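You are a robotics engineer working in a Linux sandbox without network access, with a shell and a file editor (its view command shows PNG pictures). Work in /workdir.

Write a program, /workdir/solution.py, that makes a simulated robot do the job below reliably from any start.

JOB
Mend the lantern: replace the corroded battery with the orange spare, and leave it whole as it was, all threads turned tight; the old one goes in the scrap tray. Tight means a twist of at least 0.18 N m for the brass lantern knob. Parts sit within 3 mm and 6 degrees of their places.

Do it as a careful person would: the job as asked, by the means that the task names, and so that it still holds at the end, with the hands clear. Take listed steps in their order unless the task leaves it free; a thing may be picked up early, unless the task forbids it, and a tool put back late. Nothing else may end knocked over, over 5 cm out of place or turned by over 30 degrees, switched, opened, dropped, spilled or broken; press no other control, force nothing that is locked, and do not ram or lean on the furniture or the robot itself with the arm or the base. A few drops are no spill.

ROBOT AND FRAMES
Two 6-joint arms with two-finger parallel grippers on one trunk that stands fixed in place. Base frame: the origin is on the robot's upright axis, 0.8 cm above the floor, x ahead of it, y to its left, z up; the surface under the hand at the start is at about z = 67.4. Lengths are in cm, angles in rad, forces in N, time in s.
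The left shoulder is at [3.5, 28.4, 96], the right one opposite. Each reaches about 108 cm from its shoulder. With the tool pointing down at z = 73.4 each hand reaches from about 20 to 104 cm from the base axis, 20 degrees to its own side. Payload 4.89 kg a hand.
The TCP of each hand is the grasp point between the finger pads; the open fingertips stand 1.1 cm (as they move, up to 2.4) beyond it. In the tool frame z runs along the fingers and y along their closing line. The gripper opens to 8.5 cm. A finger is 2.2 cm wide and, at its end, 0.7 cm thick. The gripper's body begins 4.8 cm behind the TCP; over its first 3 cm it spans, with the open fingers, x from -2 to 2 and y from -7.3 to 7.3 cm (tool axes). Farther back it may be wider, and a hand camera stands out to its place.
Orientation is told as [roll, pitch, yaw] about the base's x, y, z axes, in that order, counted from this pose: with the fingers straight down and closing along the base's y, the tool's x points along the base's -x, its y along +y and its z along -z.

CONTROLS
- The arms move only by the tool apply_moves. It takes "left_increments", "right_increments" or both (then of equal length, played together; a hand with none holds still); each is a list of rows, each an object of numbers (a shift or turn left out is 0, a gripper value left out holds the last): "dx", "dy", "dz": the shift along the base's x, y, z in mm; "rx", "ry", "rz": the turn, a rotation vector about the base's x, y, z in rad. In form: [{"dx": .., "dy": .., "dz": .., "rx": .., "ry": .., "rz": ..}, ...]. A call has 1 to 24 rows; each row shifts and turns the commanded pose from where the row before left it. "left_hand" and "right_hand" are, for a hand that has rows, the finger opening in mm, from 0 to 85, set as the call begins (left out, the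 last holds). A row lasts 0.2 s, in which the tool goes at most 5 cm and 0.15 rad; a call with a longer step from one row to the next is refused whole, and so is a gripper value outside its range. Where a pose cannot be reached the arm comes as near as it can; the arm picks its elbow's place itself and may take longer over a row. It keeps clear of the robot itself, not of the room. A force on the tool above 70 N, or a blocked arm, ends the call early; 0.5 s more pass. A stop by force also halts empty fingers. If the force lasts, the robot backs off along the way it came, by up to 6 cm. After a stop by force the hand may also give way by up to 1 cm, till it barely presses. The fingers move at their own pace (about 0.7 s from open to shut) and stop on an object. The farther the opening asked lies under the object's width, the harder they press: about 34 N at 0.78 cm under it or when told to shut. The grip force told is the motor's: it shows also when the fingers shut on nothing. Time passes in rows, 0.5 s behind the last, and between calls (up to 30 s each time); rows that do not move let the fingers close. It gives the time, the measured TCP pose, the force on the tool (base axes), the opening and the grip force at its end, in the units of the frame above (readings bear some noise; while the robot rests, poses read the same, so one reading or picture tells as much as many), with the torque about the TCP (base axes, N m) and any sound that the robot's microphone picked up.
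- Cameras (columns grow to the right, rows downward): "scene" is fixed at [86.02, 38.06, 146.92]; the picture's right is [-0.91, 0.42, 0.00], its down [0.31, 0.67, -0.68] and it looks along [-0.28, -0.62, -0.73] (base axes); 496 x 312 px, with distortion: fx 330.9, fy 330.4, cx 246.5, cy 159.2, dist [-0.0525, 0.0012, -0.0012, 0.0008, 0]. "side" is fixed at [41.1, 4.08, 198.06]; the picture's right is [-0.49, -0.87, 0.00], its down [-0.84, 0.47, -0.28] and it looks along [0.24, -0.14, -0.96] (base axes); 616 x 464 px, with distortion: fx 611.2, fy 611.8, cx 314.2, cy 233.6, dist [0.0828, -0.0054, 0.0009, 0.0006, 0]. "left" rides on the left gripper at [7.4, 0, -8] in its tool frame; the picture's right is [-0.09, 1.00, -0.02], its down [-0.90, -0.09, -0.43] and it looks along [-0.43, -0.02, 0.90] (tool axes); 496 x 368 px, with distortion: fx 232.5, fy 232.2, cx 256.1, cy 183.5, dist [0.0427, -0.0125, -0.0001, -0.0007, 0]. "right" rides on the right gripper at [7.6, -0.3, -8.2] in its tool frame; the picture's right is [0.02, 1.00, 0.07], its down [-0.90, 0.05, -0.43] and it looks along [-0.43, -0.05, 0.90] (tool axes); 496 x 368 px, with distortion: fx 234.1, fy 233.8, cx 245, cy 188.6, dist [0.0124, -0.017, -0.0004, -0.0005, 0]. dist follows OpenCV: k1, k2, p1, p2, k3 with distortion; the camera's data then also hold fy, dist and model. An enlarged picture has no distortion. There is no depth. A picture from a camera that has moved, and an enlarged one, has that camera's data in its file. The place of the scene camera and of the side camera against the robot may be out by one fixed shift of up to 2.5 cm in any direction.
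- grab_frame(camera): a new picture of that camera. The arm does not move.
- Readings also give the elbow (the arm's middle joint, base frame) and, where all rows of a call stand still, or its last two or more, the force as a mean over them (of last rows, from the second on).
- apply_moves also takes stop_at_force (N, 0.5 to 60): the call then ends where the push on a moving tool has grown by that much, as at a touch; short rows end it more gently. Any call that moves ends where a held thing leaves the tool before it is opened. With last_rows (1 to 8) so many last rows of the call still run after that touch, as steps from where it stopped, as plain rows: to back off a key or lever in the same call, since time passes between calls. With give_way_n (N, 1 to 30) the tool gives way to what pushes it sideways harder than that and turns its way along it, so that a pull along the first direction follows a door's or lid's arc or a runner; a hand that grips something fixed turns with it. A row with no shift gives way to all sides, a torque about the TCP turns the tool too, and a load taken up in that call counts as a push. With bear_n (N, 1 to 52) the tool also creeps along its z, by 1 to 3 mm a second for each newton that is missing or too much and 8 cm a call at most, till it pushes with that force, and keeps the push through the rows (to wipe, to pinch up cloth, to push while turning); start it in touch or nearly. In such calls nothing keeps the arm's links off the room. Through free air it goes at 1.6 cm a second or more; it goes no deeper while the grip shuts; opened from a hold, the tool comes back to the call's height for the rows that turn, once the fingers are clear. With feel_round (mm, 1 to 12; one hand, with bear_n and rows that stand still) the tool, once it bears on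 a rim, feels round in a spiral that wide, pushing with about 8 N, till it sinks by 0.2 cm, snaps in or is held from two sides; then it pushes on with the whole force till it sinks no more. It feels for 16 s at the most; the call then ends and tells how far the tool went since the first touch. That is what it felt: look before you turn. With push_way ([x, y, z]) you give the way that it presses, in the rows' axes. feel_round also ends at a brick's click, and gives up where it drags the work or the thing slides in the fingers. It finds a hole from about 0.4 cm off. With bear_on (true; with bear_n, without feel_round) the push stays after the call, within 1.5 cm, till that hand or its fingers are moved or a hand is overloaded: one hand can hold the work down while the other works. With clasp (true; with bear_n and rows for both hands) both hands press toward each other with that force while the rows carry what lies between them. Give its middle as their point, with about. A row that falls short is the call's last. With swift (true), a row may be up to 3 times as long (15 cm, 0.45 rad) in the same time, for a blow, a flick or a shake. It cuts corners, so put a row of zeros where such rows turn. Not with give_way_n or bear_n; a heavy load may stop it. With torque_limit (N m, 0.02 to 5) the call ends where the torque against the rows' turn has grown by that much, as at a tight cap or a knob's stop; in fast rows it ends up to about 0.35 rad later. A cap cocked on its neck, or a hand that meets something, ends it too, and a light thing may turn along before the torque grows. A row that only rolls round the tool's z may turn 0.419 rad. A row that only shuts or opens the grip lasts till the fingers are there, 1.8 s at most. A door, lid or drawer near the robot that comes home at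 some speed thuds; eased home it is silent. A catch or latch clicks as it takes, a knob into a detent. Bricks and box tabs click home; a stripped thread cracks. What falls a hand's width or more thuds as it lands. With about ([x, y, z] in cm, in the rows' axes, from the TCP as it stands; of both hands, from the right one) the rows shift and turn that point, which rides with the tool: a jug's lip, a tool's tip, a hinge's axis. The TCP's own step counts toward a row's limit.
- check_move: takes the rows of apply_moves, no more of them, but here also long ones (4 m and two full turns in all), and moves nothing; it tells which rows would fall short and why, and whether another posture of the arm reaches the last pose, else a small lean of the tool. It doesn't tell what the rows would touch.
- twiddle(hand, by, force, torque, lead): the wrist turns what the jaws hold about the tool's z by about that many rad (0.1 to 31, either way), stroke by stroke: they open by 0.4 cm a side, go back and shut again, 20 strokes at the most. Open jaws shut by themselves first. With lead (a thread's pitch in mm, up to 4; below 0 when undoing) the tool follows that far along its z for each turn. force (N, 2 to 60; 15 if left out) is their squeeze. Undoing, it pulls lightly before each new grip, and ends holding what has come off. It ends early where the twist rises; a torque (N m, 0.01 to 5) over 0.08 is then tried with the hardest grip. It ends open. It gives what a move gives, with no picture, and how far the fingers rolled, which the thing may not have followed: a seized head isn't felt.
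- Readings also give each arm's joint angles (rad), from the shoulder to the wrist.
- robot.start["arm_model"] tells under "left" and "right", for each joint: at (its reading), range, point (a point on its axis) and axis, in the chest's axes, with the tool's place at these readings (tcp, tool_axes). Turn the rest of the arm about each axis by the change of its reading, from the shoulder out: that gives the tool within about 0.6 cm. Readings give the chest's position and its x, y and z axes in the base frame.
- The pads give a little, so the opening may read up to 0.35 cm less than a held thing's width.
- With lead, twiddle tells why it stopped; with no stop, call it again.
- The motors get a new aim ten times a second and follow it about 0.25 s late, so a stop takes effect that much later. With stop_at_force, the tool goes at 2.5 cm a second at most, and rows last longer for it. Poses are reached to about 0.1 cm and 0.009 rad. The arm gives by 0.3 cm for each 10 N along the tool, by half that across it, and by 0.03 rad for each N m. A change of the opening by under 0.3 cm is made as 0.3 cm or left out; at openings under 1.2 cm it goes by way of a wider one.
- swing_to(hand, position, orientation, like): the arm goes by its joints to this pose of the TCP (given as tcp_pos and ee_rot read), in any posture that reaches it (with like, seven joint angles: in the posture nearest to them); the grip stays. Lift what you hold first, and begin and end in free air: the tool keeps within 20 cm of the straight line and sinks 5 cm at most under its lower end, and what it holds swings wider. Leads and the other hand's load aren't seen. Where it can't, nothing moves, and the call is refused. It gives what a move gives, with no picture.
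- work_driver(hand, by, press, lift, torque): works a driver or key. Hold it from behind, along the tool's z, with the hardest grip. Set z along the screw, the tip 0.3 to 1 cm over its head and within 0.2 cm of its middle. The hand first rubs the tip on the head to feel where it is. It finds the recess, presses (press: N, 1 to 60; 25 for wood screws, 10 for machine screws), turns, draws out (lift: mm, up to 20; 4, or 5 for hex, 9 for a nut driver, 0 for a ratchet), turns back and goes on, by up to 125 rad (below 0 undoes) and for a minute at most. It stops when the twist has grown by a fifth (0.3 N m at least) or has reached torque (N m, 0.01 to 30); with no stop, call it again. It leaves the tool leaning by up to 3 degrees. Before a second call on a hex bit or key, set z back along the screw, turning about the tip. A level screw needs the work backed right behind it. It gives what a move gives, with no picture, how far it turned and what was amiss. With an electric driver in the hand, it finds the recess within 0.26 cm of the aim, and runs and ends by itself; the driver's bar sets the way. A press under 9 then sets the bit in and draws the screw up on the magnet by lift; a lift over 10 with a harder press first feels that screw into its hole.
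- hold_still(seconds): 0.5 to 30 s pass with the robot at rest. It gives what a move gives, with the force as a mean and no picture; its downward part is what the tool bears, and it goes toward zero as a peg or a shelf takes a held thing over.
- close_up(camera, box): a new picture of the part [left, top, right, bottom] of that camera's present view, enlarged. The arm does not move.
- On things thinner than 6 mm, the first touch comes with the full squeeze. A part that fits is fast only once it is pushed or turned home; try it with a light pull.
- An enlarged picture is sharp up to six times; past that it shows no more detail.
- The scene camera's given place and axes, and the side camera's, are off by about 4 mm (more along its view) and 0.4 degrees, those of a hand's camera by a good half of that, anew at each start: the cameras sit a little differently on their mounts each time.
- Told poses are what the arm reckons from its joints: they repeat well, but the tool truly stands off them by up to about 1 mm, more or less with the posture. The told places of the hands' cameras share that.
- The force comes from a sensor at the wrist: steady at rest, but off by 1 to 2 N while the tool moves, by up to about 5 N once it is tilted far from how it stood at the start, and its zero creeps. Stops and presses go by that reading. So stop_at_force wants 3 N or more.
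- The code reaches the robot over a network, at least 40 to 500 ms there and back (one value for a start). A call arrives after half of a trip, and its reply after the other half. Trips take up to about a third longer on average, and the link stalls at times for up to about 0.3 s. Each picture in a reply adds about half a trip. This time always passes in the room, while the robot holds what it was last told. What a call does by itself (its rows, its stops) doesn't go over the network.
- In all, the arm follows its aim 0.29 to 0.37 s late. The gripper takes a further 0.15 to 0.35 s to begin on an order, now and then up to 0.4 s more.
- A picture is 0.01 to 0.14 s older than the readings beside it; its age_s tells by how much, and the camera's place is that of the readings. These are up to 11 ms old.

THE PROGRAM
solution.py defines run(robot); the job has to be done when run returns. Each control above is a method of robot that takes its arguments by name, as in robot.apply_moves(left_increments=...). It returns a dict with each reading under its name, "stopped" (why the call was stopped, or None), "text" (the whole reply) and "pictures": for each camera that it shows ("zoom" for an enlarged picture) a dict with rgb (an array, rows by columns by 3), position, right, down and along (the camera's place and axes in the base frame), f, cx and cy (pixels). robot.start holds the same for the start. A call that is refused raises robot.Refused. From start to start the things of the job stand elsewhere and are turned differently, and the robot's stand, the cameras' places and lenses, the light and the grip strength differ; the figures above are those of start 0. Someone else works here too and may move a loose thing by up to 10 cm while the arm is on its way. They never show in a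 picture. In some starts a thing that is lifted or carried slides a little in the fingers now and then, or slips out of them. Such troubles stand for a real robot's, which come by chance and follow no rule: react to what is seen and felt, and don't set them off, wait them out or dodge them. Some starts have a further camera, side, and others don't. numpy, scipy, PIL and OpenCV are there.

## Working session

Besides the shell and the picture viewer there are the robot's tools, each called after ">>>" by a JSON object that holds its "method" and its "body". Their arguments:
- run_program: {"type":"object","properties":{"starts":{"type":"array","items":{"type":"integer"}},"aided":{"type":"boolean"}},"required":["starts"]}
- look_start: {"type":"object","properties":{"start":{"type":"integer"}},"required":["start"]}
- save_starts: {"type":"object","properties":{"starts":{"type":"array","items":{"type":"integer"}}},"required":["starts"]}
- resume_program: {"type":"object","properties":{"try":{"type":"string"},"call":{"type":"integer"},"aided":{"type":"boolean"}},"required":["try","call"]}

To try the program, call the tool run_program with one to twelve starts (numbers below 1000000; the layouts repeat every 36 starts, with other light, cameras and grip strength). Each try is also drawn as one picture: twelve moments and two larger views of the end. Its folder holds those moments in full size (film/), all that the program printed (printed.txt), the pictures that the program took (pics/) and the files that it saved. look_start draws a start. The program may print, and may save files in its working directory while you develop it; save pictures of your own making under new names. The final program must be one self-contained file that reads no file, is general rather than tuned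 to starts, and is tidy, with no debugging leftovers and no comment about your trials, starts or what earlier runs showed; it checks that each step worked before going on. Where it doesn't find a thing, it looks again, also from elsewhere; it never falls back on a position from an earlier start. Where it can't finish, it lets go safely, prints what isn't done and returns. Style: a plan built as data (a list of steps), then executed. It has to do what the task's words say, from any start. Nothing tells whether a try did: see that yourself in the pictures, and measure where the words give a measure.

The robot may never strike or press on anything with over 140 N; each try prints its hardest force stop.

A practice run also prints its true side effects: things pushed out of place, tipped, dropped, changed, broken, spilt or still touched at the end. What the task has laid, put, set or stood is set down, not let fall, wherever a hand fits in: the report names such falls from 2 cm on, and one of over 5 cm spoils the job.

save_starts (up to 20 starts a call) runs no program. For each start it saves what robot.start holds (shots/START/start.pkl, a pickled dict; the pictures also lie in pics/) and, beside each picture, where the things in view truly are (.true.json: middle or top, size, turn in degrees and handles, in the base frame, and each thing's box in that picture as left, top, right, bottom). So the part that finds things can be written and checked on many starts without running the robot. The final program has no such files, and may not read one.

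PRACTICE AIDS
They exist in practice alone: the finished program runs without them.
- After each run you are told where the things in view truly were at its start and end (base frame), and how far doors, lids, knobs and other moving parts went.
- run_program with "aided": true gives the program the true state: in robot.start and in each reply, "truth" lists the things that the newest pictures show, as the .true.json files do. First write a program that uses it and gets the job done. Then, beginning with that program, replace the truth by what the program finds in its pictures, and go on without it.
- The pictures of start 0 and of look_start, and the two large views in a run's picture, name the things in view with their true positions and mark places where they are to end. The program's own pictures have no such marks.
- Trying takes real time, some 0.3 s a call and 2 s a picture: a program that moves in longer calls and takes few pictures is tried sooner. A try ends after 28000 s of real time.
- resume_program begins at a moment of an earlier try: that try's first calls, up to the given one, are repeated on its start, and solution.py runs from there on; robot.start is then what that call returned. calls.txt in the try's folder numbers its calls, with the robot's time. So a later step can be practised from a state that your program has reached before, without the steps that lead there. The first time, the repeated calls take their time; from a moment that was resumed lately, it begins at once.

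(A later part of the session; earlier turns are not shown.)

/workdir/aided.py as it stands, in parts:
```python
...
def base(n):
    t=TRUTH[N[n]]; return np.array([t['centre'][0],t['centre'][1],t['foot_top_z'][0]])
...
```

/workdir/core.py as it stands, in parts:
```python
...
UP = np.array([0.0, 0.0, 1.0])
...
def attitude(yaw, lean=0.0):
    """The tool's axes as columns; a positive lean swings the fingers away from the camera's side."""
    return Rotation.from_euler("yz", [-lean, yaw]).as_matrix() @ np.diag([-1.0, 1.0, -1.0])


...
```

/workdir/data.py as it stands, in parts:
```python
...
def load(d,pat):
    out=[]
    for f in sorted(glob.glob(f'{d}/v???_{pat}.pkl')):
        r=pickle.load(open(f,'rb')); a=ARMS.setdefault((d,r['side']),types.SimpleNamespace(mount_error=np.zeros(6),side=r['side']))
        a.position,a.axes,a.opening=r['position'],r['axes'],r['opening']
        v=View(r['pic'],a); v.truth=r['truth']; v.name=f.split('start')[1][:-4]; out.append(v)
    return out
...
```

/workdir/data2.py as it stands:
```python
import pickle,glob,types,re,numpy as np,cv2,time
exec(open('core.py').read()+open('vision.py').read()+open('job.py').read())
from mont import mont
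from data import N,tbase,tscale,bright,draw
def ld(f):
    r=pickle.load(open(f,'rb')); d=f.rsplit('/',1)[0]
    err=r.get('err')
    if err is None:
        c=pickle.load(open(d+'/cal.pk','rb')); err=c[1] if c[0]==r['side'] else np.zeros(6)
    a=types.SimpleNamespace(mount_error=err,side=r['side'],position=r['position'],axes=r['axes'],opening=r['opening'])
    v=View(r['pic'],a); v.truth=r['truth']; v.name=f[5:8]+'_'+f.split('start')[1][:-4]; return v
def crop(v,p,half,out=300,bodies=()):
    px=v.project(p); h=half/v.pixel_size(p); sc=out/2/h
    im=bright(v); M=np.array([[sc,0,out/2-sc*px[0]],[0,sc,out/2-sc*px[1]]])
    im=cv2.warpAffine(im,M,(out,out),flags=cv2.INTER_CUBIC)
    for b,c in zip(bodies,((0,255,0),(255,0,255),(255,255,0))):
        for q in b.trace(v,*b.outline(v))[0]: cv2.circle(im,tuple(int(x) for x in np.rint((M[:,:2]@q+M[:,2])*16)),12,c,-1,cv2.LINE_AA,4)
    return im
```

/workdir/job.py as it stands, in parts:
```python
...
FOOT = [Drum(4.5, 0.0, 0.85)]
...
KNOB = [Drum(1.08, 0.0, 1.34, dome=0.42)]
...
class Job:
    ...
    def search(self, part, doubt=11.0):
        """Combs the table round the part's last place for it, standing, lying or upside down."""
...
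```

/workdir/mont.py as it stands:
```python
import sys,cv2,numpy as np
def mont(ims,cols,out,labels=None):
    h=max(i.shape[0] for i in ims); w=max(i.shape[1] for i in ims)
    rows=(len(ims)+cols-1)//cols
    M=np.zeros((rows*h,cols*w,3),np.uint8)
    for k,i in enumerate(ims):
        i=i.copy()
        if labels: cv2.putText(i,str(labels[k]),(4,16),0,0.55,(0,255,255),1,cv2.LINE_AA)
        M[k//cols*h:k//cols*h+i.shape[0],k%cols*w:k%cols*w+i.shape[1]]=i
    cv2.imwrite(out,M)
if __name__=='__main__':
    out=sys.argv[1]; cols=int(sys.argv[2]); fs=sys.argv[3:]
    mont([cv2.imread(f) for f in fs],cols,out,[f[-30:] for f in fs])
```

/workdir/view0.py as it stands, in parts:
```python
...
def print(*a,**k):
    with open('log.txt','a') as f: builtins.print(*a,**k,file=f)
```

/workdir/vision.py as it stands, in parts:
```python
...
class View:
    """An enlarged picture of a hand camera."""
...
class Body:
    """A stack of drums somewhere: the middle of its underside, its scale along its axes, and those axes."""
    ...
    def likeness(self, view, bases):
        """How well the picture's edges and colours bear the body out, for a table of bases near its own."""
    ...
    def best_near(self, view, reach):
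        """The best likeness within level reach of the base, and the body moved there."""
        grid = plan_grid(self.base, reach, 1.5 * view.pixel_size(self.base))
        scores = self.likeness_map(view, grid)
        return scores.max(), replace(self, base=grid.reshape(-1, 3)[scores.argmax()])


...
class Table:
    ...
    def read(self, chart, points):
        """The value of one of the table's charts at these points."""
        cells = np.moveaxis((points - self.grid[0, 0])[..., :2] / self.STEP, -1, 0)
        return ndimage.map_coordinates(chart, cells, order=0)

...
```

>>> {"method": "run_program", "body": {"starts": [324,325,326,327,328,329,330,331,332,333,334,345]}}

```text
start 324: the program ran to its end; ended at 745 s after 314 calls; force stops 0; side effects: none; picture: runs/042_start324/film.png
truly, at the start (base frame, cm): cast lantern foot middle [84.7, -14.9, 72.9], turned -37.0 degrees; clear lantern globe middle [84.7, -14.9, 72.2], turned -37.0 degrees; solar lantern hood middle [84.7, -14.9, 76.1], turned -37.0 degrees; orange spare middle [79.1, 9.1, 71.0], turned 138.0 degrees; brass lantern knob middle [84.7, -14.9, 78.1], turned 175.0 degrees; corroded battery middle [83.7, -14.2, 72.5], turned -37.0 degrees; scrap top [80.3, -36.1, 67.8], turned -107.0 degrees; scrap tray middle [80.3, -36.1, 68.5], turned -107.0 degrees
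truly, at the end (base frame, cm): cast lantern foot middle [85.0, -15.1, 72.9], turned -37.0 degrees; clear lantern globe middle [85.0, -15.2, 72.2], turned -38.0 degrees; solar lantern hood middle [85.0, -15.2, 76.1], turned -37.0 degrees; orange spare middle [84.0, -14.4, 72.5], turned 75.0 degrees; brass lantern knob middle [85.0, -15.1, 78.1], turned 98.0 degrees; corroded battery middle [80.5, -36.0, 68.4], turned -119.0 degrees; scrap top [80.3, -36.1, 67.8], turned -107.0 degrees
truly, parts that move: tachometer button slides from 0 (shut) to 2 (open) mm: -0 at the start, -0 to -0 on the way, -0 at the end; tester jaw slides from 9 (shut) to 0 (open) mm: 0 at the start, 0 to 0 on the way, 0 at the end; light meter power button slides from 0 (shut) to 2 (open) mm: -0 at the start, -0 to -0 on the way, -0 at the end; flashlight button slides from 0 (shut) to 2 (open) mm: -0 at the start, -0 to -0 on the way, -0 at the end
The knob is tightened to 0.34 N m.
The lantern is mended.

start 325: the program ran to its end; ended at 765 s after 274 calls; force stops 0; side effects: none; picture: runs/042_start325/film.png
truly, at the start (base frame, cm): cast lantern foot middle [78.2, -23.3, 73.6], turned -148.0 degrees; clear lantern globe middle [78.2, -23.3, 72.9], turned -148.0 degrees; solar lantern hood middle [78.2, -23.3, 76.7], turned -148.0 degrees; orange spare middle [80.6, 2.9, 71.8], turned -107.0 degrees; brass lantern knob middle [78.2, -23.3, 78.7], turned -100.0 degrees; corroded battery middle [79.2, -22.6, 73.2], turned -148.0 degrees; scrap top [74.8, -46.3, 68.6], turned -104.0 degrees; spare cell holder middle [79.3, 5.4, 69.5], turned -92.0 degrees; scrap tray middle [74.8, -46.3, 69.3], turned -104.0 degrees; tester jaw middle [87.7,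 -60.9, 70.5], slid to 0.0 (shut 0.9, open 0.0)
truly, at the end (base frame, cm): cast lantern foot middle [78.2, -23.3, 73.6], turned -143.0 degrees; clear lantern globe middle [78.2, -23.3, 72.9], turned -144.0 degrees; solar lantern hood middle [78.2, -23.3, 76.7], turned -143.0 degrees; orange spare middle [79.2, -22.6, 73.2], turned 87.0 degrees; brass lantern knob middle [78.2, -23.3, 78.6], turned 115.0 degrees; corroded battery middle [75.1, -46.7, 69.3], turned 52.0 degrees; scrap top [74.8, -46.3, 68.6], turned -104.0 degrees; scrap tray middle [74.8, -46.3, 69.3], turned -104.0 degrees
truly, parts that move: tester jaw slides from 9 (shut) to 0 (open) mm: 0 at the start, 0 to 0 on the way, 0 at the end; tachometer button slides from 0 (shut) to 2 (open) mm: -0 at the start, -0 to -0 on the way, -0 at the end; copper pickup ring turns from -20 (shut) to 20 (open) degrees: 0.5 at the start, 0.5 to 0.5 on the way, 0.5 at the end; pickup leads turns from -4 (shut) to 30 (open) degrees: 0.5 at the start, 0.5 to 0.5 on the way, 0.5 at the end; light meter power button slides from 0 (shut) to 2 (open) mm: -0 at the start, -0 to -0 on the way, -0 at the end; flashlight button slides from 0 (shut) to 2 (open) mm: -0 at the start, -0 to -0 on the way, -0 at the end
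The knob is tightened to 0.36 N m.
The lantern is mended.

start 326: the program ran to its end; ended at 879 s after 379 calls; force stops 0; side effects: none; picture: runs/042_start326/film.png
truly, at the start (base frame, cm): cast lantern foot middle [81.4, 5.7, 75.9], turned -87.0 degrees; clear lantern globe middle [81.4, 5.7, 75.2], turned -87.0 degrees; solar lantern hood middle [81.4, 5.7, 78.9], turned -87.0 degrees; orange spare middle [87.8, 23.3, 74.1], turned -80.0 degrees; brass lantern knob middle [81.4, 5.7, 80.8], turned -87.0 degrees; corroded battery middle [81.4, 7.0, 75.5], turned -87.0 degrees; scrap top [88.9, -26.4, 71.1], turned -97.0 degrees; spare cell holder middle [88.3, 24.6, 71.9], turned -43.0 degrees; light meter power button middle [101.7, 27.6, 73.0], slid to -0.0 (shut 0.0, open 0.2)
truly, at the end (base frame, cm): cast lantern foot middle [81.7, 5.8, 75.9], turned -88.0 degrees; clear lantern globe middle [81.7, 5.8, 75.2], turned -83.0 degrees; solar lantern hood middle [81.7, 5.8, 78.9], turned -87.0 degrees; orange spare middle [81.7, 7.0, 75.5], turned -164.0 degrees; brass lantern knob middle [81.7, 5.8, 80.8], turned 139.0 degrees; corroded battery middle [89.4, -26.3, 71.7], turned 67.0 degrees; scrap top [88.9, -26.4, 71.1], turned -97.0 degrees
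truly, parts that move: light meter power button slides from 0 (shut) to 2 (open) mm: -0 at the start, -0 to -0 on the way, -0 at the end; tachometer button slides from 0 (shut) to 2 (open) mm: -0 at the start, -0 to -0 on the way, -0 at the end; copper pickup ring turns from -20 (shut) to 20 (open) degrees: 0.7 at the start, 0.7 to 0.7 on the way, 0.7 at the end; tester jaw slides from 8 (shut) to 0 (open) mm: 0 at the start, 0 to 0 on the way, 0 at the end
Trouble: stopped in row 9 (left hand): the held thing left the tool; the commanded pose is now the measured one
The knob is tightened to 0.38 N m.
The lantern is mended.

start 327: the program ran to its end; ended at 687 s after 299 calls; force stops 0; side effects: none; picture: runs/042_start327/film.png
truly, at the start (base frame, cm): cast lantern foot middle [79.9, 34.5, 72.9], turned -77.0 degrees; clear lantern globe middle [79.9, 34.5, 72.3], turned -77.0 degrees; solar lantern hood middle [79.9, 34.5, 75.8], turned -77.0 degrees; orange spare middle [78.5, 49.1, 71.2], turned -29.0 degrees; brass lantern knob middle [79.9, 34.5, 77.7], turned -77.0 degrees; corroded battery middle [79.6, 35.7, 72.5], turned -77.0 degrees; scrap top [91.6, 6.6, 68.2], turned -68.0 degrees; spare cell holder middle [76.7, 51.5, 69.0], turned -95.0 degrees
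truly, at the end (base frame, cm): cast lantern foot middle [80.1, 34.6, 72.9], turned -82.0 degrees; clear lantern globe middle [80.2, 34.6, 72.3], turned -81.0 degrees; solar lantern hood middle [80.1, 34.6, 75.8], turned -81.0 degrees; orange spare middle [79.9, 35.8, 72.5], turned -126.0 degrees; brass lantern knob middle [80.1, 34.6, 77.7], turned -83.0 degrees; corroded battery middle [90.5, 6.0, 68.9], turned 9.0 degrees; scrap top [91.6, 6.6, 68.2], turned -68.0 degrees; spare cell holder middle [76.7, 51.5, 69.0], turned -95.0 degrees
truly, parts that move: copper pickup ring turns from -20 (shut) to 20 (open) degrees: -0 at the start, -0 to -0 on the way, -0 at the end; pickup leads turns from -4 (shut) to 30 (open) degrees: 0 at the start, 0 to 0 on the way, 0 at the end; tachometer button slides from 0 (shut) to 2 (open) mm: -0 at the start, -0 to -0 on the way, -0 at the end; tester jaw slides from 8 (shut) to 0 (open) mm: 0 at the start, 0 to 0 on the way, 0 at the end
The knob is tightened to 0.33 N m.
The lantern is mended.

start 328: the program ran to its end; ended at 671 s after 289 calls; force stops 0; side effects: none; picture: runs/042_start328/film.png
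truly, at the start (base frame, cm): cast lantern foot middle [92.3, 20.8, 69.0], turned -15.0 degrees; clear lantern globe middle [92.3, 20.8, 68.3], turned -15.0 degrees; solar lantern hood middle [92.3, 20.8, 71.8], turned -15.0 degrees; orange spare middle [90.0, 37.9, 67.2], turned 27.0 degrees; brass lantern knob middle [92.3, 20.8, 73.8], turned 91.0 degrees; corroded battery middle [91.1, 21.2, 68.6], turned -15.0 degrees; scrap top [95.0, 2.0, 64.3], turned -77.0 degrees; spare cell holder middle [88.0, 40.9, 65.1], turned -87.0 degrees
truly, at the end (base frame, cm): cast lantern foot middle [92.6, 20.8, 69.0], turned -15.0 degrees; clear lantern globe middle [92.7, 20.9, 68.3], turned -16.0 degrees; solar lantern hood middle [92.7, 20.9, 71.8], turned -16.0 degrees; orange spare middle [91.4, 21.2, 68.6], turned -19.0 degrees; brass lantern knob middle [92.6, 20.8, 73.6], turned 110.0 degrees; corroded battery middle [94.8, 1.0, 64.9], turned 54.0 degrees; scrap top [95.0, 2.0, 64.3], turned -77.0 degrees
truly, parts that move: tachometer button slides from 0 (shut) to 2 (open) mm: -0 at the start, -0 to -0 on the way, -0 at the end; copper pickup ring turns from -20 (shut) to 20 (open) degrees: -0 at the start, -0 to -0 on the way, -0 at the end; tester jaw slides from 9 (shut) to 0 (open) mm: 0 at the start, 0 to 0 on the way, 0 at the end
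Trouble: the fingers met something on their way to the globe
The knob is tightened to 0.37 N m.
The lantern is mended.

start 329: the program ran to its end; ended at 828 s after 305 calls; force stops 0; side effects: none; picture: runs/042_start329/film.png
truly, at the start (base frame, cm): cast lantern foot middle [73.4, 37.9, 69.8], turned -69.0 degrees; clear lantern globe middle [73.4, 37.9, 69.1], turned -69.0 degrees; solar lantern hood middle [73.4, 37.9, 72.7], turned -69.0 degrees; orange spare middle [70.0, 50.2, 68.1], turned 34.0 degrees; brass lantern knob middle [73.4, 37.9, 74.6], turned 39.0 degrees; corroded battery middle [73.0, 39.1, 69.4], turned -69.0 degrees; scrap top [83.6, 11.8, 65.2], turned -111.0 degrees; spare cell holder middle [69.7, 50.0, 66.0], turned -59.0 degrees; scrap tray middle [83.6, 11.8, 65.9], turned -111.0 degrees
truly, at the end (base frame, cm): cast lantern foot middle [73.6, 37.9, 69.8], turned -70.0 degrees; clear lantern globe middle [73.6, 37.8, 69.1], turned -71.0 degrees; solar lantern hood middle [73.5, 37.8, 72.7], turned -70.0 degrees; orange spare middle [73.1, 39.0, 69.4], turned -54.0 degrees; brass lantern knob middle [73.6, 37.9, 74.5], turned 167.0 degrees; corroded battery middle [83.7, 12.0, 65.8], turned 22.0 degrees; scrap top [83.6, 11.8, 65.2], turned -111.0 degrees; spare cell holder middle [69.7, 50.0, 66.0], turned -59.0 degrees
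truly, parts that move: copper pickup ring turns from -20 (shut) to 20 (open) degrees: -2.7 at the start, -2.7 to -2.7 on the way, -2.7 at the end; pickup leads turns from -4 (shut) to 30 (open) degrees: -1.2 at the start, -1.2 to -1.2 on the way, -1.2 at the end; tachometer button slides from 0 (shut) to 2 (open) mm: -0 at the start, -0 to -0 on the way, -0 at the end; tester jaw slides from 8 (shut) to 0 (open) mm: 0 at the start, 0 to 0 on the way, 0 at the end
Trouble: stopped in row 6 (left hand): the held thing left the tool; the commanded pose is now the measured one
The knob is tightened to 0.34 N m.
The lantern is mended.

start 330: the program ran to its end; ended at 665 s after 283 calls; force stops 0; side effects: none; picture: runs/042_start330/film.png
truly, at the start (base frame, cm): cast lantern foot middle [81.0, 6.0, 71.1], turned -133.0 degrees; clear lantern globe middle [81.0, 6.0, 70.4], turned -133.0 degrees; solar lantern hood middle [81.0, 6.0, 73.9], turned -133.0 degrees; orange spare middle [78.5, 19.0, 69.4], turned 32.0 degrees; brass lantern knob middle [81.0, 6.0, 75.9], turned 64.0 degrees; corroded battery middle [81.8, 6.9, 70.7], turned -133.0 degrees; scrap top [79.7, -23.8, 66.5], turned -99.0 degrees; scrap tray middle [79.7, -23.8, 67.2], turned -99.0 degrees; spare cell holder middle [80.1, 19.3, 67.3], turned -106.0 degrees
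truly, at the end (base frame, cm): cast lantern foot middle [81.1, 5.9, 71.1], turned -135.0 degrees; clear lantern globe middle [81.0, 5.9, 70.4], turned -135.0 degrees; solar lantern hood middle [81.0, 6.0, 73.9], turned -135.0 degrees; orange spare middle [81.9, 6.8, 70.7], turned -96.0 degrees; brass lantern knob middle [81.1, 5.9, 75.7], turned -33.0 degrees; corroded battery middle [79.9, -24.1, 67.1], turned -172.0 degrees; scrap top [79.7, -23.8, 66.5], turned -99.0 degrees
truly, parts that move: light meter power button slides from 0 (shut) to 2 (open) mm: -0 at the start, -0 to -0 on the way, -0 at the end; copper pickup ring turns from -20 (shut) to 20 (open) degrees: -1.1 at the start, -1.1 to -1.1 on the way, -1.1 at the end; pickup leads turns from -4 (shut) to 30 (open) degrees: -0.3 at the start, -0.3 to -0.3 on the way, -0.3 at the end; flashlight button slides from 0 (shut) to 2 (open) mm: -0 at the start, -0 to -0 on the way, -0 at the end; tachometer button slides from 0 (shut) to 2 (open) mm: -0 at the start, -0 to -0 on the way, -0 at the end; tester jaw slides from 8 (shut) to 0 (open) mm: 0 at the start, 0 to 0 on the way, 0 at the end
The knob is tightened to 0.33 N m.
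The lantern is mended.

start 331: the program ran to its end; ended at 702 s after 315 calls; force stops 0; side effects: none; picture: runs/042_start331/film.png
truly, at the start (base frame, cm): cast lantern foot middle [83.0, -8.9, 72.1], turned -63.0 degrees; clear lantern globe middle [83.0, -8.9, 71.5], turned -63.0 degrees; solar lantern hood middle [83.0, -8.9, 75.0], turned -63.0 degrees; orange spare middle [86.3, 13.8, 70.4], turned 77.0 degrees; brass lantern knob middle [83.0, -8.9, 76.9], turned -41.0 degrees; scrap top [82.5, -36.3, 67.6], turned -69.0 degrees; scrap tray middle [82.5, -36.3, 68.3], turned -69.0 degrees; spare cell holder middle [86.8, 15.4, 68.3], turned -108.0 degrees
truly, at the end (base frame, cm): cast lantern foot middle [83.2, -9.0, 72.1], turned -65.0 degrees; clear lantern globe middle [83.2, -9.1, 71.5], turned -68.0 degrees; solar lantern hood middle [83.2, -9.0, 75.0], turned -65.0 degrees; orange spare middle [82.6, -7.9, 71.8], turned -31.0 degrees; brass lantern knob middle [83.2, -9.0, 76.8], turned -58.0 degrees; corroded battery middle [83.0, -36.7, 68.2], turned 61.0 degrees; scrap top [82.5, -36.3, 67.6], turned -69.0 degrees
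truly, parts that move: pickup leads turns from -4 (shut) to 30 (open) degrees: 0.6 at the start, 0.6 to 0.6 on the way, 0.6 at the end; copper pickup ring turns from -20 (shut) to 20 (open) degrees: 0.6 at the start, 0.6 to 0.6 on the way, 0.6 at the end; tachometer button slides from 0 (shut) to 2 (open) mm: -0 at the start, -0 to -0 on the way, -0 at the end; light meter power button slides from 0 (shut) to 2 (open) mm: -0 at the start, -0 to -0 on the way, -0 at the end; flashlight button slides from 0 (shut) to 2 (open) mm: -0 at the start, -0 to -0 on the way, -0 at the end; tester jaw slides from 9 (shut) to 0 (open) mm: 0 at the start, 0 to 0 on the way, 0 at the end
The knob is tightened to 0.34 N m.
The lantern is mended.

start 332: the program ran to its end; ended at 673 s after 275 calls; force stops 0; side effects: none; picture: runs/042_start332/film.png
truly, at the start (base frame, cm): cast lantern foot middle [86.2, 6.5, 73.3], turned -85.0 degrees; clear lantern globe middle [86.2, 6.5, 72.6], turned -85.0 degrees; solar lantern hood middle [86.2, 6.5, 76.3], turned -85.0 degrees; orange spare middle [82.0, 30.7, 71.4], turned 147.0 degrees; brass lantern knob middle [86.2, 6.5, 78.3], turned -85.0 degrees; corroded battery middle [86.1, 7.7, 72.8], turned -85.0 degrees; scrap top [88.2, -9.0, 68.3], turned -94.0 degrees; spare cell holder middle [83.9, 32.2, 69.2], turned -93.0 degrees; light meter power button middle [96.8, 41.1, 70.2], slid to -0.0 (shut 0.0, open 0.2)
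truly, at the end (base frame, cm): cast lantern foot middle [86.3, 6.4, 73.3], turned -84.0 degrees; clear lantern globe middle [86.3, 6.4, 72.5], turned -84.0 degrees; solar lantern hood middle [86.2, 6.4, 76.3], turned -84.0 degrees; orange spare middle [86.2, 7.6, 72.8], turned 63.0 degrees; brass lantern knob middle [86.3, 6.4, 78.3], turned -91.0 degrees; corroded battery middle [88.9, -9.2, 68.9], turned 44.0 degrees; scrap top [88.2, -9.0, 68.3], turned -94.0 degrees
truly, parts that move: light meter power button slides from 0 (shut) to 2 (open) mm: -0 at the start, -0 to -0 on the way, -0 at the end; tachometer button slides from 0 (shut) to 2 (open) mm: -0 at the start, -0 to -0 on the way, -0 at the end; pickup leads turns from -4 (shut) to 30 (open) degrees: -1.3 at the start, -1.3 to -1.3 on the way, -1.3 at the end; copper pickup ring turns from -20 (shut) to 20 (open) degrees: -2.8 at the start, -2.8 to -2.8 on the way, -2.8 at the end; flashlight button slides from 0 (shut) to 2 (open) mm: -0 at the start, -0 to -0 on the way, -0 at the end; tester jaw slides from 8 (shut) to 0 (open) mm: 0 at the start, 0 to 0 on the way, 0 at the end
The knob is tightened to 0.40 N m.
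The lantern is mended.

start 333: the program ran to its end; ended at 793 s after 315 calls; force stops 0; side effects: none; picture: runs/042_start333/film.png
truly, at the start (base frame, cm): cast lantern foot middle [85.9, -2.2, 78.0], turned -98.0 degrees; clear lantern globe middle [85.9, -2.2, 77.2], turned -98.0 degrees; solar lantern hood middle [85.9, -2.2, 81.1], turned -98.0 degrees; orange spare middle [93.8, 11.1, 76.1], turned 165.0 degrees; brass lantern knob middle [85.9, -2.2, 83.2], turned -61.0 degrees; corroded battery middle [86.1, -1.0, 77.5], turned -98.0 degrees; scrap top [86.6, -30.6, 72.9], turned -101.0 degrees; scrap tray middle [86.6, -30.6, 73.7], turned -101.0 degrees
truly, at the end (base frame, cm): cast lantern foot middle [84.1, -2.8, 78.0], turned -99.0 degrees; clear lantern globe middle [84.2, -2.8, 77.2], turned -99.0 degrees; solar lantern hood middle [84.1, -2.8, 81.1], turned -99.0 degrees; orange spare middle [84.3, -1.5, 77.5], turned 43.0 degrees; brass lantern knob middle [84.1, -2.8, 83.3], turned -138.0 degrees; corroded battery middle [86.7, -29.6, 73.6], turned -175.0 degrees; scrap top [86.7, -30.6, 72.9], turned -101.0 degrees
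truly, parts that move: tachometer button slides from 0 (shut) to 2 (open) mm: -0 at the start, -0 to -0 on the way, -0 at the end; pickup leads turns from -4 (shut) to 30 (open) degrees: 0.2 at the start, 0.2 to 0.2 on the way, 0.2 at the end; copper pickup ring turns from -20 (shut) to 20 (open) degrees: 0.1 at the start, 0.1 to 0.1 on the way, 0.1 at the end; light meter power button slides from 0 (shut) to 2 (open) mm: -0 at the start, -0 to -0 on the way, -0 at the end; tester jaw slides from 8 (shut) to 0 (open) mm: 0 at the start, 0 to 0 on the way, 0 at the end
Trouble: the fingers missed the knob
Trouble: the fingers missed the knob
Trouble: the knob cannot be got at
Trouble: the knob cannot be got at
Trouble: the knob cannot be got at
Not done: screw the knob tight; stand the lantern where it was; look the work over; take the hands away.

start 334: the program ran to its end; ended at 731 s after 288 calls; force stops 0; side effects: none; picture: runs/042_start334/film.png
truly, at the start (base frame, cm): cast lantern foot middle [81.1, 29.9, 72.6], turned -135.0 degrees; clear lantern globe middle [81.1, 29.9, 71.9], turned -135.0 degrees; solar lantern hood middle [81.1, 29.9, 75.4], turned -135.0 degrees; orange spare middle [80.5, 42.8, 70.8], turned -113.0 degrees; brass lantern knob middle [81.1, 29.9, 77.4], turned -19.0 degrees; corroded battery middle [81.9, 30.7, 72.2], turned -135.0 degrees; scrap top [88.3, 4.9, 67.9], turned -114.0 degrees; spare cell holder middle [79.5, 44.1, 68.7], turned -111.0 degrees
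truly, at the end (base frame, cm): cast lantern foot middle [81.4, 29.8, 72.6], turned -136.0 degrees; clear lantern globe middle [81.4, 29.9, 71.9], turned -136.0 degrees; solar lantern hood middle [81.3, 29.8, 75.4], turned -137.0 degrees; orange spare middle [82.2, 30.6, 72.2], turned 101.0 degrees; brass lantern knob middle [81.4, 29.8, 77.3], turned -26.0 degrees; corroded battery middle [88.2, 4.7, 68.5], turned 19.0 degrees; scrap top [88.4, 4.9, 67.9], turned -114.0 degrees; spare cell holder middle [79.5, 44.1, 68.7], turned -111.0 degrees
truly, parts that move: light meter power button slides from 0 (shut) to 2 (open) mm: -0 at the start, -0 to -0 on the way, -0 at the end; copper pickup ring turns from -20 (shut) to 20 (open) degrees: -2.6 at the start, -2.6 to -2.6 on the way, -2.6 at the end; tachometer button slides from 0 (shut) to 2 (open) mm: -0 at the start, -0 to -0 on the way, -0 at the end; tester jaw slides from 8 (shut) to 0 (open) mm: 0 at the start, 0 to 0 on the way, 0 at the end
The knob is tightened to 0.36 N m.
The lantern is mended.

start 345: the program ran to its end; ended at 912 s after 354 calls; force stops 0; side effects: none; picture: runs/042_start345/film.png
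truly, at the start (base frame, cm): cast lantern foot middle [79.9, -6.6, 74.0], turned -42.0 degrees; clear lantern globe middle [79.9, -6.6, 73.3], turned -42.0 degrees; solar lantern hood middle [79.9, -6.6, 77.1], turned -42.0 degrees; orange spare middle [59.1, 10.3, 72.1], turned -136.0 degrees; brass lantern knob middle [79.9, -6.6, 79.2], turned 74.0 degrees; corroded battery middle [79.0, -5.7, 73.6], turned -42.0 degrees; scrap top [98.4, -8.4, 68.9], turned -40.0 degrees; spare cell holder middle [57.7, 11.3, 69.8], turned -37.0 degrees; light meter power button middle [65.0, 28.7, 70.6], slid to -0.0 (shut 0.0, open 0.2); flashlight button middle [49.3, 36.9, 71.5], slid to -0.0 (shut 0.0, open 0.2); red flashlight middle [49.0, 35.5, 70.2], turned 76.0 degrees; light meter middle [63.9, 31.6, 70.0], turned 21.0 degrees
truly, at the end (base frame, cm): cast lantern foot middle [80.4, -7.3, 74.0], turned -38.0 degrees; clear lantern globe middle [80.5, -7.2, 73.2], turned -38.0 degrees; solar lantern hood middle [80.5, -7.3, 77.1], turned -39.0 degrees; orange spare middle [79.4, -6.6, 73.6], turned 152.0 degrees; brass lantern knob middle [80.4, -7.3, 79.0], turned -143.0 degrees; corroded battery middle [98.5, -7.4, 69.6], turned 174.0 degrees; scrap top [98.5, -8.3, 68.9], turned -40.0 degrees; flashlight button middle [49.3, 36.9, 71.5], slid to -0.0 (shut 0.0, open 0.2); red flashlight middle [49.0, 35.5, 70.2], turned 76.0 degrees; log pad middle [42.4, 47.1, 68.9], turned -27.0 degrees; light meter middle [63.9, 31.6, 70.0], turned 21.0 degrees; light meter power button middle [65.0, 28.7, 70.6], slid to -0.0 (shut 0.0, open 0.2); brass compass middle [62.4, 45.5, 69.1], turned -35.0 degrees; spare cell holder middle [57.7, 11.3, 69.8], turned -37.0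 degrees; blue lens cloth middle [50.5, 61.6, 68.6], its own corners [[40.9, 59.1, 68.6], [52.4, 52.8, 68.9], [59.5, 63.7, 68.6], [48.0, 70.1, 68.8]], 100% lying open
truly, parts that move: light meter power button slides from 0 (shut) to 2 (open) mm: -0 at the start, -0 to -0 on the way, -0 at the end; flashlight button slides from 0 (shut) to 2 (open) mm: -0 at the start, -0 to -0 on the way, -0 at the end; tachometer button slides from 0 (shut) to 2 (open) mm: -0 at the start, -0 to -0 on the way, -0 at the end; copper pickup ring turns from -20 (shut) to 20 (open) degrees: -1.9 at the start, -1.9 to -1.9 on the way, -1.9 at the end; pickup leads turns from -4 (shut) to 30 (open) degrees: -0.7 at the start, -0.7 to -0.7 on the way, -0.7 at the end; tester jaw slides from 9 (shut) to 0 (open) mm: 0 at the start, 0 to 0 on the way, 0 at the end
Trouble: the fingers missed the hood
The knob is tightened to 0.40 N m.
The lantern is mended.
```

View /workdir/v/a.png

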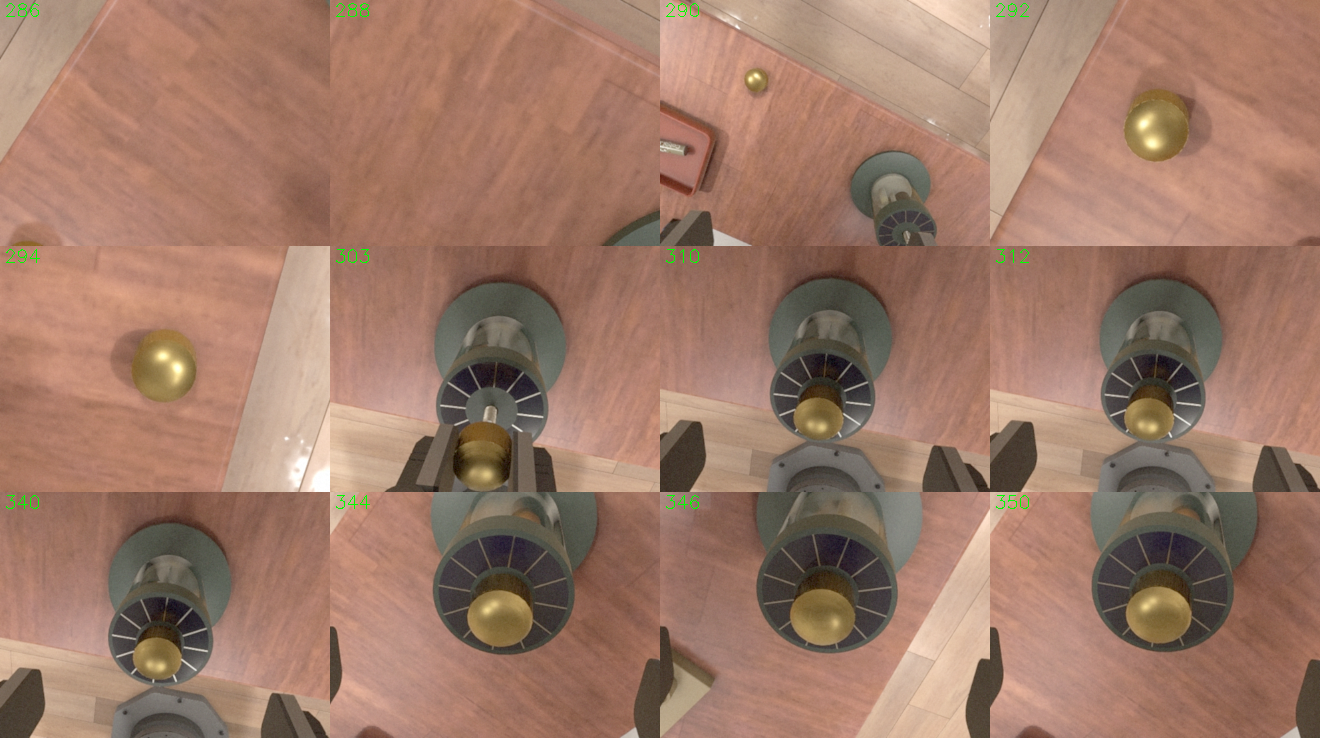

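```bash
cd /workdir && cat > e2.py <<'E'


def run(robot):
    s=robot.start
    side=max(('left','right'),key=lambda h:s[h+'_tcp_pos'][0])
    def show(r): print(r['clock'],r[side+'_tcp_pos'],r[side+'_ee_rot'],r[side+'_ft_force'],'w',r[side+'_gripper_width'],r[side+'_gripper_force'],r['stopped'],[l[:150] for l in r['text'].split('\n') if not l.startswith(('left_','right_','chest','clock'))])
    def mv(rows,**k): show(robot.apply_moves(**{side+'_increments':rows},**{side+'_'+a:b for a,b in k.items()}))
    show(s)
    mv([dict(dz=0),dict(dz=-6)],hand=0)
    mv([dict(dz=0)]*2)
    mv([dict(dz=6)])
    for i in range(5):
        mv([dict(dz=0),dict(rz=-.1)],hand=33)
        mv([dict(dz=0)],hand=0)
E
cat core.py e2.py > solution.py
```

```text
(no output)
```

>>> {"method": "resume_program", "body": {"try": "042_start333", "call": 289}}

```text
start 333: the program ran to its end; ended at 767 s after 13 calls; force stops 0; side effects: gl knob is still touched; picture: runs/043_start333/film.png
truly, at the start (base frame, cm): cast lantern foot middle [85.9, -2.2, 78.0], turned -98.0 degrees; clear lantern globe middle [85.9, -2.2, 77.2], turned -98.0 degrees; solar lantern hood middle [85.9, -2.2, 81.1], turned -98.0 degrees; orange spare middle [93.8, 11.1, 76.1], turned 165.0 degrees; brass lantern knob middle [85.9, -2.2, 83.2], turned -61.0 degrees; corroded battery middle [86.1, -1.0, 77.5], turned -98.0 degrees; scrap top [86.6, -30.6, 72.9], turned -101.0 degrees; scrap tray middle [86.6, -30.6, 73.7], turned -101.0 degrees
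truly, at the end (base frame, cm): cast lantern foot middle [84.1, -2.9, 78.0], turned -99.0 degrees; clear lantern globe middle [84.1, -2.9, 77.2], turned -99.0 degrees; solar lantern hood middle [84.1, -2.9, 81.1], turned -99.0 degrees; orange spare middle [84.3, -1.7, 77.5], turned 43.0 degrees; brass lantern knob middle [84.1, -2.9, 83.3], turned -167.0 degrees; scrap top [86.7, -30.6, 72.9], turned -101.0 degrees; spare cell holder middle [94.7, 12.5, 73.8], turned -122.0 degrees; blank sheet middle [106.3, -13.9, 72.6], its own corners [[101.1, -2.5, 72.6], [98.0, -23.2, 72.6], [111.4, -25.2, 72.6], [114.5, -4.6, 72.6]], 100% lying open; circuit drawing middle [106.2, -14.4, 72.6], its own corners [[101.4, -2.9, 72.6], [97.6, -23.4, 72.6], [110.9, -25.9, 72.8], [114.7, -5.3, 72.6]], 100% lying open; scrap tray middle [86.7, -30.6, 73.7], turned -101.0 degrees; tachometer button middle [102.9, -27.6, 75.5], slid to -0.0 (shut 0.0, open 0.2); optical tachometer middle [103.9, -27.8, 74.0], turned -100.0 degrees; pickup leads middle [117.9, -6.7, 73.4], turned to 0.2 degrees (shut -4.0, open 30.0); copper pickup ring middle [118.1, -3.1, 73.1], turned to 0.1 degrees (shut -20.0, open 20.0); tile-mounted pulse motor middle [118.8, -10.1, 75.5], turned -100.0 degrees; white rotor middle [119.0, -13.5, 75.2], turned -113.0 degrees
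truly, parts that move: tachometer button slides from 0 (shut) to 2 (open) mm: -0 at the start, -0 to -0 on the way, -0 at the end; pickup leads turns from -4 (shut) to 30 (open) degrees: 0.2 at the start, 0.2 to 0.2 on the way, 0.2 at the end; copper pickup ring turns from -20 (shut) to 20 (open) degrees: 0.1 at the start, 0.1 to 0.1 on the way, 0.1 at the end; light meter power button slides from 0 (shut) to 2 (open) mm: -0 at the start, -0 to -0 on the way, -0 at the end; tester jaw slides from 8 (shut) to 0 (open) mm: 0 at the start, 0 to 0 on the way, 0 at the end
744.1 [84.09, -2.85, 86.05] [0.002, -0.002, 3.072] [0.1, 0.8, 0.5] w 3.32 0.0 None ["right joints allow a turn about the tool's z of: [5.76, -0.175]"]
745.8 [84.12, -2.82, 86.61] [0.0, 0.005, 3.08] [-2.7, -0.3, 21.3] w 0.0 47.7 None ["right joints allow a turn about the tool's z of: [5.76, -0.175]"]
747.2 [84.12, -2.82, 86.61] [0.0, 0.005, 3.08] [-2.7, -0.1, 21.0] w 0.0 48.1 None ["right joints allow a turn about the tool's z of: [5.76, -0.175]"]
748.3 [84.11, -2.82, 86.61] [-0.002, 0.005, 3.08] [2.0, 1.7, 10.7] w 0.0 47.6 None ["right joints allow a turn about the tool's z of: [5.76, -0.175]"]
750.4 [84.06, -2.95, 85.99] [-0.002, 0.003, 2.978] [0.2, 0.2, 1.4] w 3.28 0.0 None ["right joints allow a turn about the tool's z of: [5.585, -0.349]"]
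752.4 [84.06, -2.92, 86.21] [-0.002, 0.005, 2.978] [-0.8, -0.5, 4.0] w 1.84 57.9 None ["right joints allow a turn about the tool's z of: [5.585, -0.349]"]
754.1 [84.07, -2.92, 86.04] [-0.001, 0.003, 2.875] [-0.5, 0.8, 0.3] w 3.32 0.1 None ["right joints allow a turn about the tool's z of: [5.585, -0.349]"]
756.0 [84.06, -2.91, 86.28] [-0.001, 0.005, 2.875] [-1.2, -0.1, 5.7] w 1.76 57.8 None ["right joints allow a turn about the tool's z of: [5.585, -0.349]"]
758.4 [84.07, -2.91, 86.03] [-0.002, -0.003, 2.777] [0.0, 0.7, 1.1] w 3.28 0.0 None ["right joints allow a turn about the tool's z of: [5.411, -0.524]"]
759.9 [84.07, -2.9, 86.2] [-0.004, -0.002, 2.777] [-1.1, -0.5, 4.3] w 1.84 57.8 None ["right joints allow a turn about the tool's z of: [5.411, -0.524]"]
761.8 [84.08, -2.89, 86.01] [0.0, -0.002, 2.674] [0.0, 0.2, 1.0] w 3.32 0.0 None ["right joints allow a turn about the tool's z of: [5.411, -0.698]"]
763.6 [84.1, -2.89, 86.21] [0.0, 0.0, 2.674] [-0.7, 0.2, 4.0] w 1.84 58.0 None ["right joints allow a turn about the tool's z of: [5.411, -0.698]"]
765.6 [84.06, -2.89, 85.98] [-0.002, -0.002, 2.574] [-0.3, 0.5, 0.8] w 3.32 0.0 None ["right joints allow a turn about the tool's z of: [5.236, -0.698]"]
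767.3 [84.1, -2.87, 86.27] [-0.002, 0.0, 2.574] [-1.3, 0.5, 5.3] w 1.76 57.6 None ["right joints allow a turn about the tool's z of: [5.236, -0.698]"]
```

```bash
cd /workdir; python3 - <<'E'
import glob,re,json,numpy as np
for n in ('000_right','312_zoom','340_zoom'): print(n,json.load(open('runs/042_start333/pics/%s.json'%n))['position'])
P=lambda l:np.array(re.search(r'\[(.*?)\]',l).group(1).replace(',',' ').split(),float)
for f in sorted(glob.glob('runs/0[34]*/log.txt'))[-26:]:
    s=open(f).read()
    if '> run_down' not in s: continue
    m=re.findall(r'LANTERN B\[(.*?)\] \[(.*?)\]',s)[-1]; low=float(m[0].split()[2])+9.7*float(m[1].split()[2])+.5+2.38
    seg=s[s.index('> run_down'):]; gap=re.search(r'< reach_knob = ([\d.]+)',seg).group(1); seg=seg[seg.index('< reach_knob'):]; seg=seg[:seg.index('> sight_knob')]
    z=[P(l)[2]-low for l in seg.split('\n') if l.strip().startswith('. ')]
    print(f[5:-8],gap,np.round(z[:20],2).tolist())
E
```

```text
000_right [54.94, -30.07, 115.25]
312_zoom [91.36, -3.77, 95.91]
340_zoom [91.37, -3.97, 95.95]
030_start221 0.51 [0.42, 0.41, 0.34, 0.37, 0.37, 0.37, 0.33, 0.29, 0.29, 0.29, 0.29, 0.25, 0.2, 0.2, 0.22, 0.22, 0.18, 0.13, 0.12, 0.12]
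030_start223 0.48 [0.32, 0.27, 0.25, 0.26, 0.28, 0.28, 0.23, 0.18, 0.19, 0.19, 0.19, 0.15, 0.06, 0.06, 0.04, 0.05, -0.04, -0.1, -0.1, -0.02]
030_start227 0.54 [0.44, 0.39, 0.37, 0.37, 0.39, 0.4, 0.36, 0.32, 0.32, 0.36, 0.37, 0.33, 0.28, 0.28, 0.31, 0.31, 0.27, 0.23, 0.23, 0.26]
032_start58 0.51 [0.43, 0.39, 0.34, 0.35, 0.35, 0.35, 0.3, 0.27, 0.27, 0.24, 0.25, 0.22, 0.17, 0.17, 0.11, 0.12, 0.08, 0.04, 0.04, 0.01]
032_start60 0.48 [0.38, 0.34, 0.28, 0.28, 0.21, 0.22, 0.18, 0.14, 0.14, 0.13, 0.12, 0.06, 0.02, 0.02, -0.02, 0.0, -0.04, -0.09, -0.09, -0.06]
033_start255 0.54 [0.4, 0.38, 0.33, 0.33, 0.33, 0.33, 0.31, 0.27, 0.27, 0.26, 0.27, 0.21, 0.16, 0.16, 0.16, 0.15, 0.11, 0.07, 0.07, 0.06]
033_start256 0.48 [0.4, 0.36, 0.33, 0.34, 0.35, 0.36, 0.33, 0.29, 0.29, 0.25, 0.26, 0.22, 0.2, 0.2, 0.16, 0.2, 0.15, 0.09, 0.09, 0.1]
033_start93 0.45 [0.35, 0.29, 0.27, 0.27, 0.27, 0.27, 0.23, 0.19, 0.19, 0.22, 0.22, 0.16, 0.11, 0.11, 0.13, 0.13, 0.09, 0.04, 0.05, 0.06]
039_start165 0.42 [0.32, 0.28, 0.24, 0.24, 0.24, 0.25, 0.2, 0.17, 0.17, 0.19, 0.2, 0.16, 0.11, 0.11, 0.06, 0.1, 0.07, -0.0, -0.0, -0.0]
039_start59 0.48 [0.31, 0.27, 0.24, 0.25, 0.21, 0.21, 0.17, 0.14, 0.14, 0.09, 0.11, 0.07, 0.01, 0.01, -0.03, -0.03, -0.05, -0.11, -0.11, -0.06]
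039_start61 0.66 [0.65, 0.6, 0.57, 0.57, 0.6, 0.61, 0.58, 0.52, 0.53, 0.56, 0.56, 0.54, 0.5, 0.5, 0.55, 0.5, 0.45, 0.43, 0.43, 0.48]
040_start129 0.45 [0.37, 0.32, 0.28, 0.29, 0.29, 0.31, 0.27, 0.22, 0.23, 0.24, 0.23, 0.19, 0.14, 0.14, 0.14, 0.15, 0.11, 0.08, 0.08, 0.03]
040_start62 0.51 [0.43, 0.39, 0.36, 0.37, 0.37, 0.38, 0.34, 0.31, 0.31, 0.32, 0.32, 0.28, 0.22, 0.23, 0.23, 0.23, 0.18, 0.14, 0.15, 0.15]
040_start63 0.60 [0.48, 0.43, 0.38, 0.41, 0.39, 0.39, 0.35, 0.31, 0.33, 0.35, 0.36, 0.32, 0.28, 0.28, 0.31, 0.31, 0.25, 0.21, 0.22, 0.22]
```

```bash
cd /workdir && cat > t_g.py <<'E'
from data2 import *
import json
for n in ('310','312','340'):
    p=json.load(open('runs/042_start333/pics/%s_zoom.json'%n)); p={k:np.array(v) if isinstance(v,list) else v for k,v in p.items()}
    p['rgb']=cv2.imread('runs/042_start333/pics/%s_zoom.png'%n)[...,::-1].copy()
    a=types.SimpleNamespace(mount_error=np.zeros(6),position=np.array([84.1,-2.85,87.7]),axes=attitude(3.07),opening=8.5)
    v=View(p,a); sc=np.array([1.03,1.03,1.0])
    foot=max((Body(FOOT,np.array([84.1,-2.85,72.56]),np.array([w,w,1.])).best_near(v,1.5) for w in np.arange(.95,1.1,.01)),key=lambda f:f[0])[1]
    gaps=np.arange(0,1.5,.06); k=Body(KNOB,foot.base+10.25*UP,foot.scale)
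    print(n,foot.base.round(2),foot.scale[0].round(2),' '.join('%.2f:%d'%(g,100*s) for g,s in zip(gaps,k.likeness(v,(foot.base+np.outer(9.7+gaps,UP))[None])[0])))
    print('  with level freedom',' '.join('%.1f:%d'%(g,100*replace(k,base=foot.base+(9.7+g)*UP).best_near(v,.2)[0]) for g in np.arange(0,1.5,.2)))
E
python3 t_g.py
```

```text
310 [84.02 -2.93 72.56] 1.01 0.00:12 0.06:13 0.12:15 0.18:21 0.24:32 0.30:42 0.36:48 0.42:47 0.48:41 0.54:33 0.60:25 0.66:21 0.72:17 0.78:17 0.84:15 0.90:15 0.96:13 1.02:12 1.08:12 1.14:11 1.20:11 1.26:11 1.32:11 1.38:11 1.44:11
  with level freedom 0.0:43 0.2:46 0.4:48 0.6:42 0.8:39 1.0:19 1.2:16 1.4:18
312 [84.02 -2.93 72.56] 1.01 0.00:11 0.06:12 0.12:16 0.18:23 0.24:34 0.30:43 0.36:48 0.42:47 0.48:40 0.54:32 0.60:26 0.66:20 0.72:15 0.78:15 0.84:15 0.90:16 0.96:14 1.02:12 1.08:13 1.14:12 1.20:9 1.26:8 1.32:10 1.38:12 1.44:11
  with level freedom 0.0:45 0.2:46 0.4:47 0.6:43 0.8:39 1.0:19 1.2:18 1.4:21
340 [84.18 -2.93 72.56] 1.01 0.00:40 0.06:42 0.12:38 0.18:27 0.24:22 0.30:20 0.36:18 0.42:14 0.48:11 0.54:14 0.60:12 0.66:9 0.72:10 0.78:8 0.84:7 0.90:8 0.96:10 1.02:11 1.08:14 1.14:14 1.20:14 1.26:14 1.32:17 1.38:16 1.44:13
  with level freedom 0.0:49 0.2:48 0.4:42 0.6:29 0.8:18 1.0:20 1.2:23 1.4:20
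```

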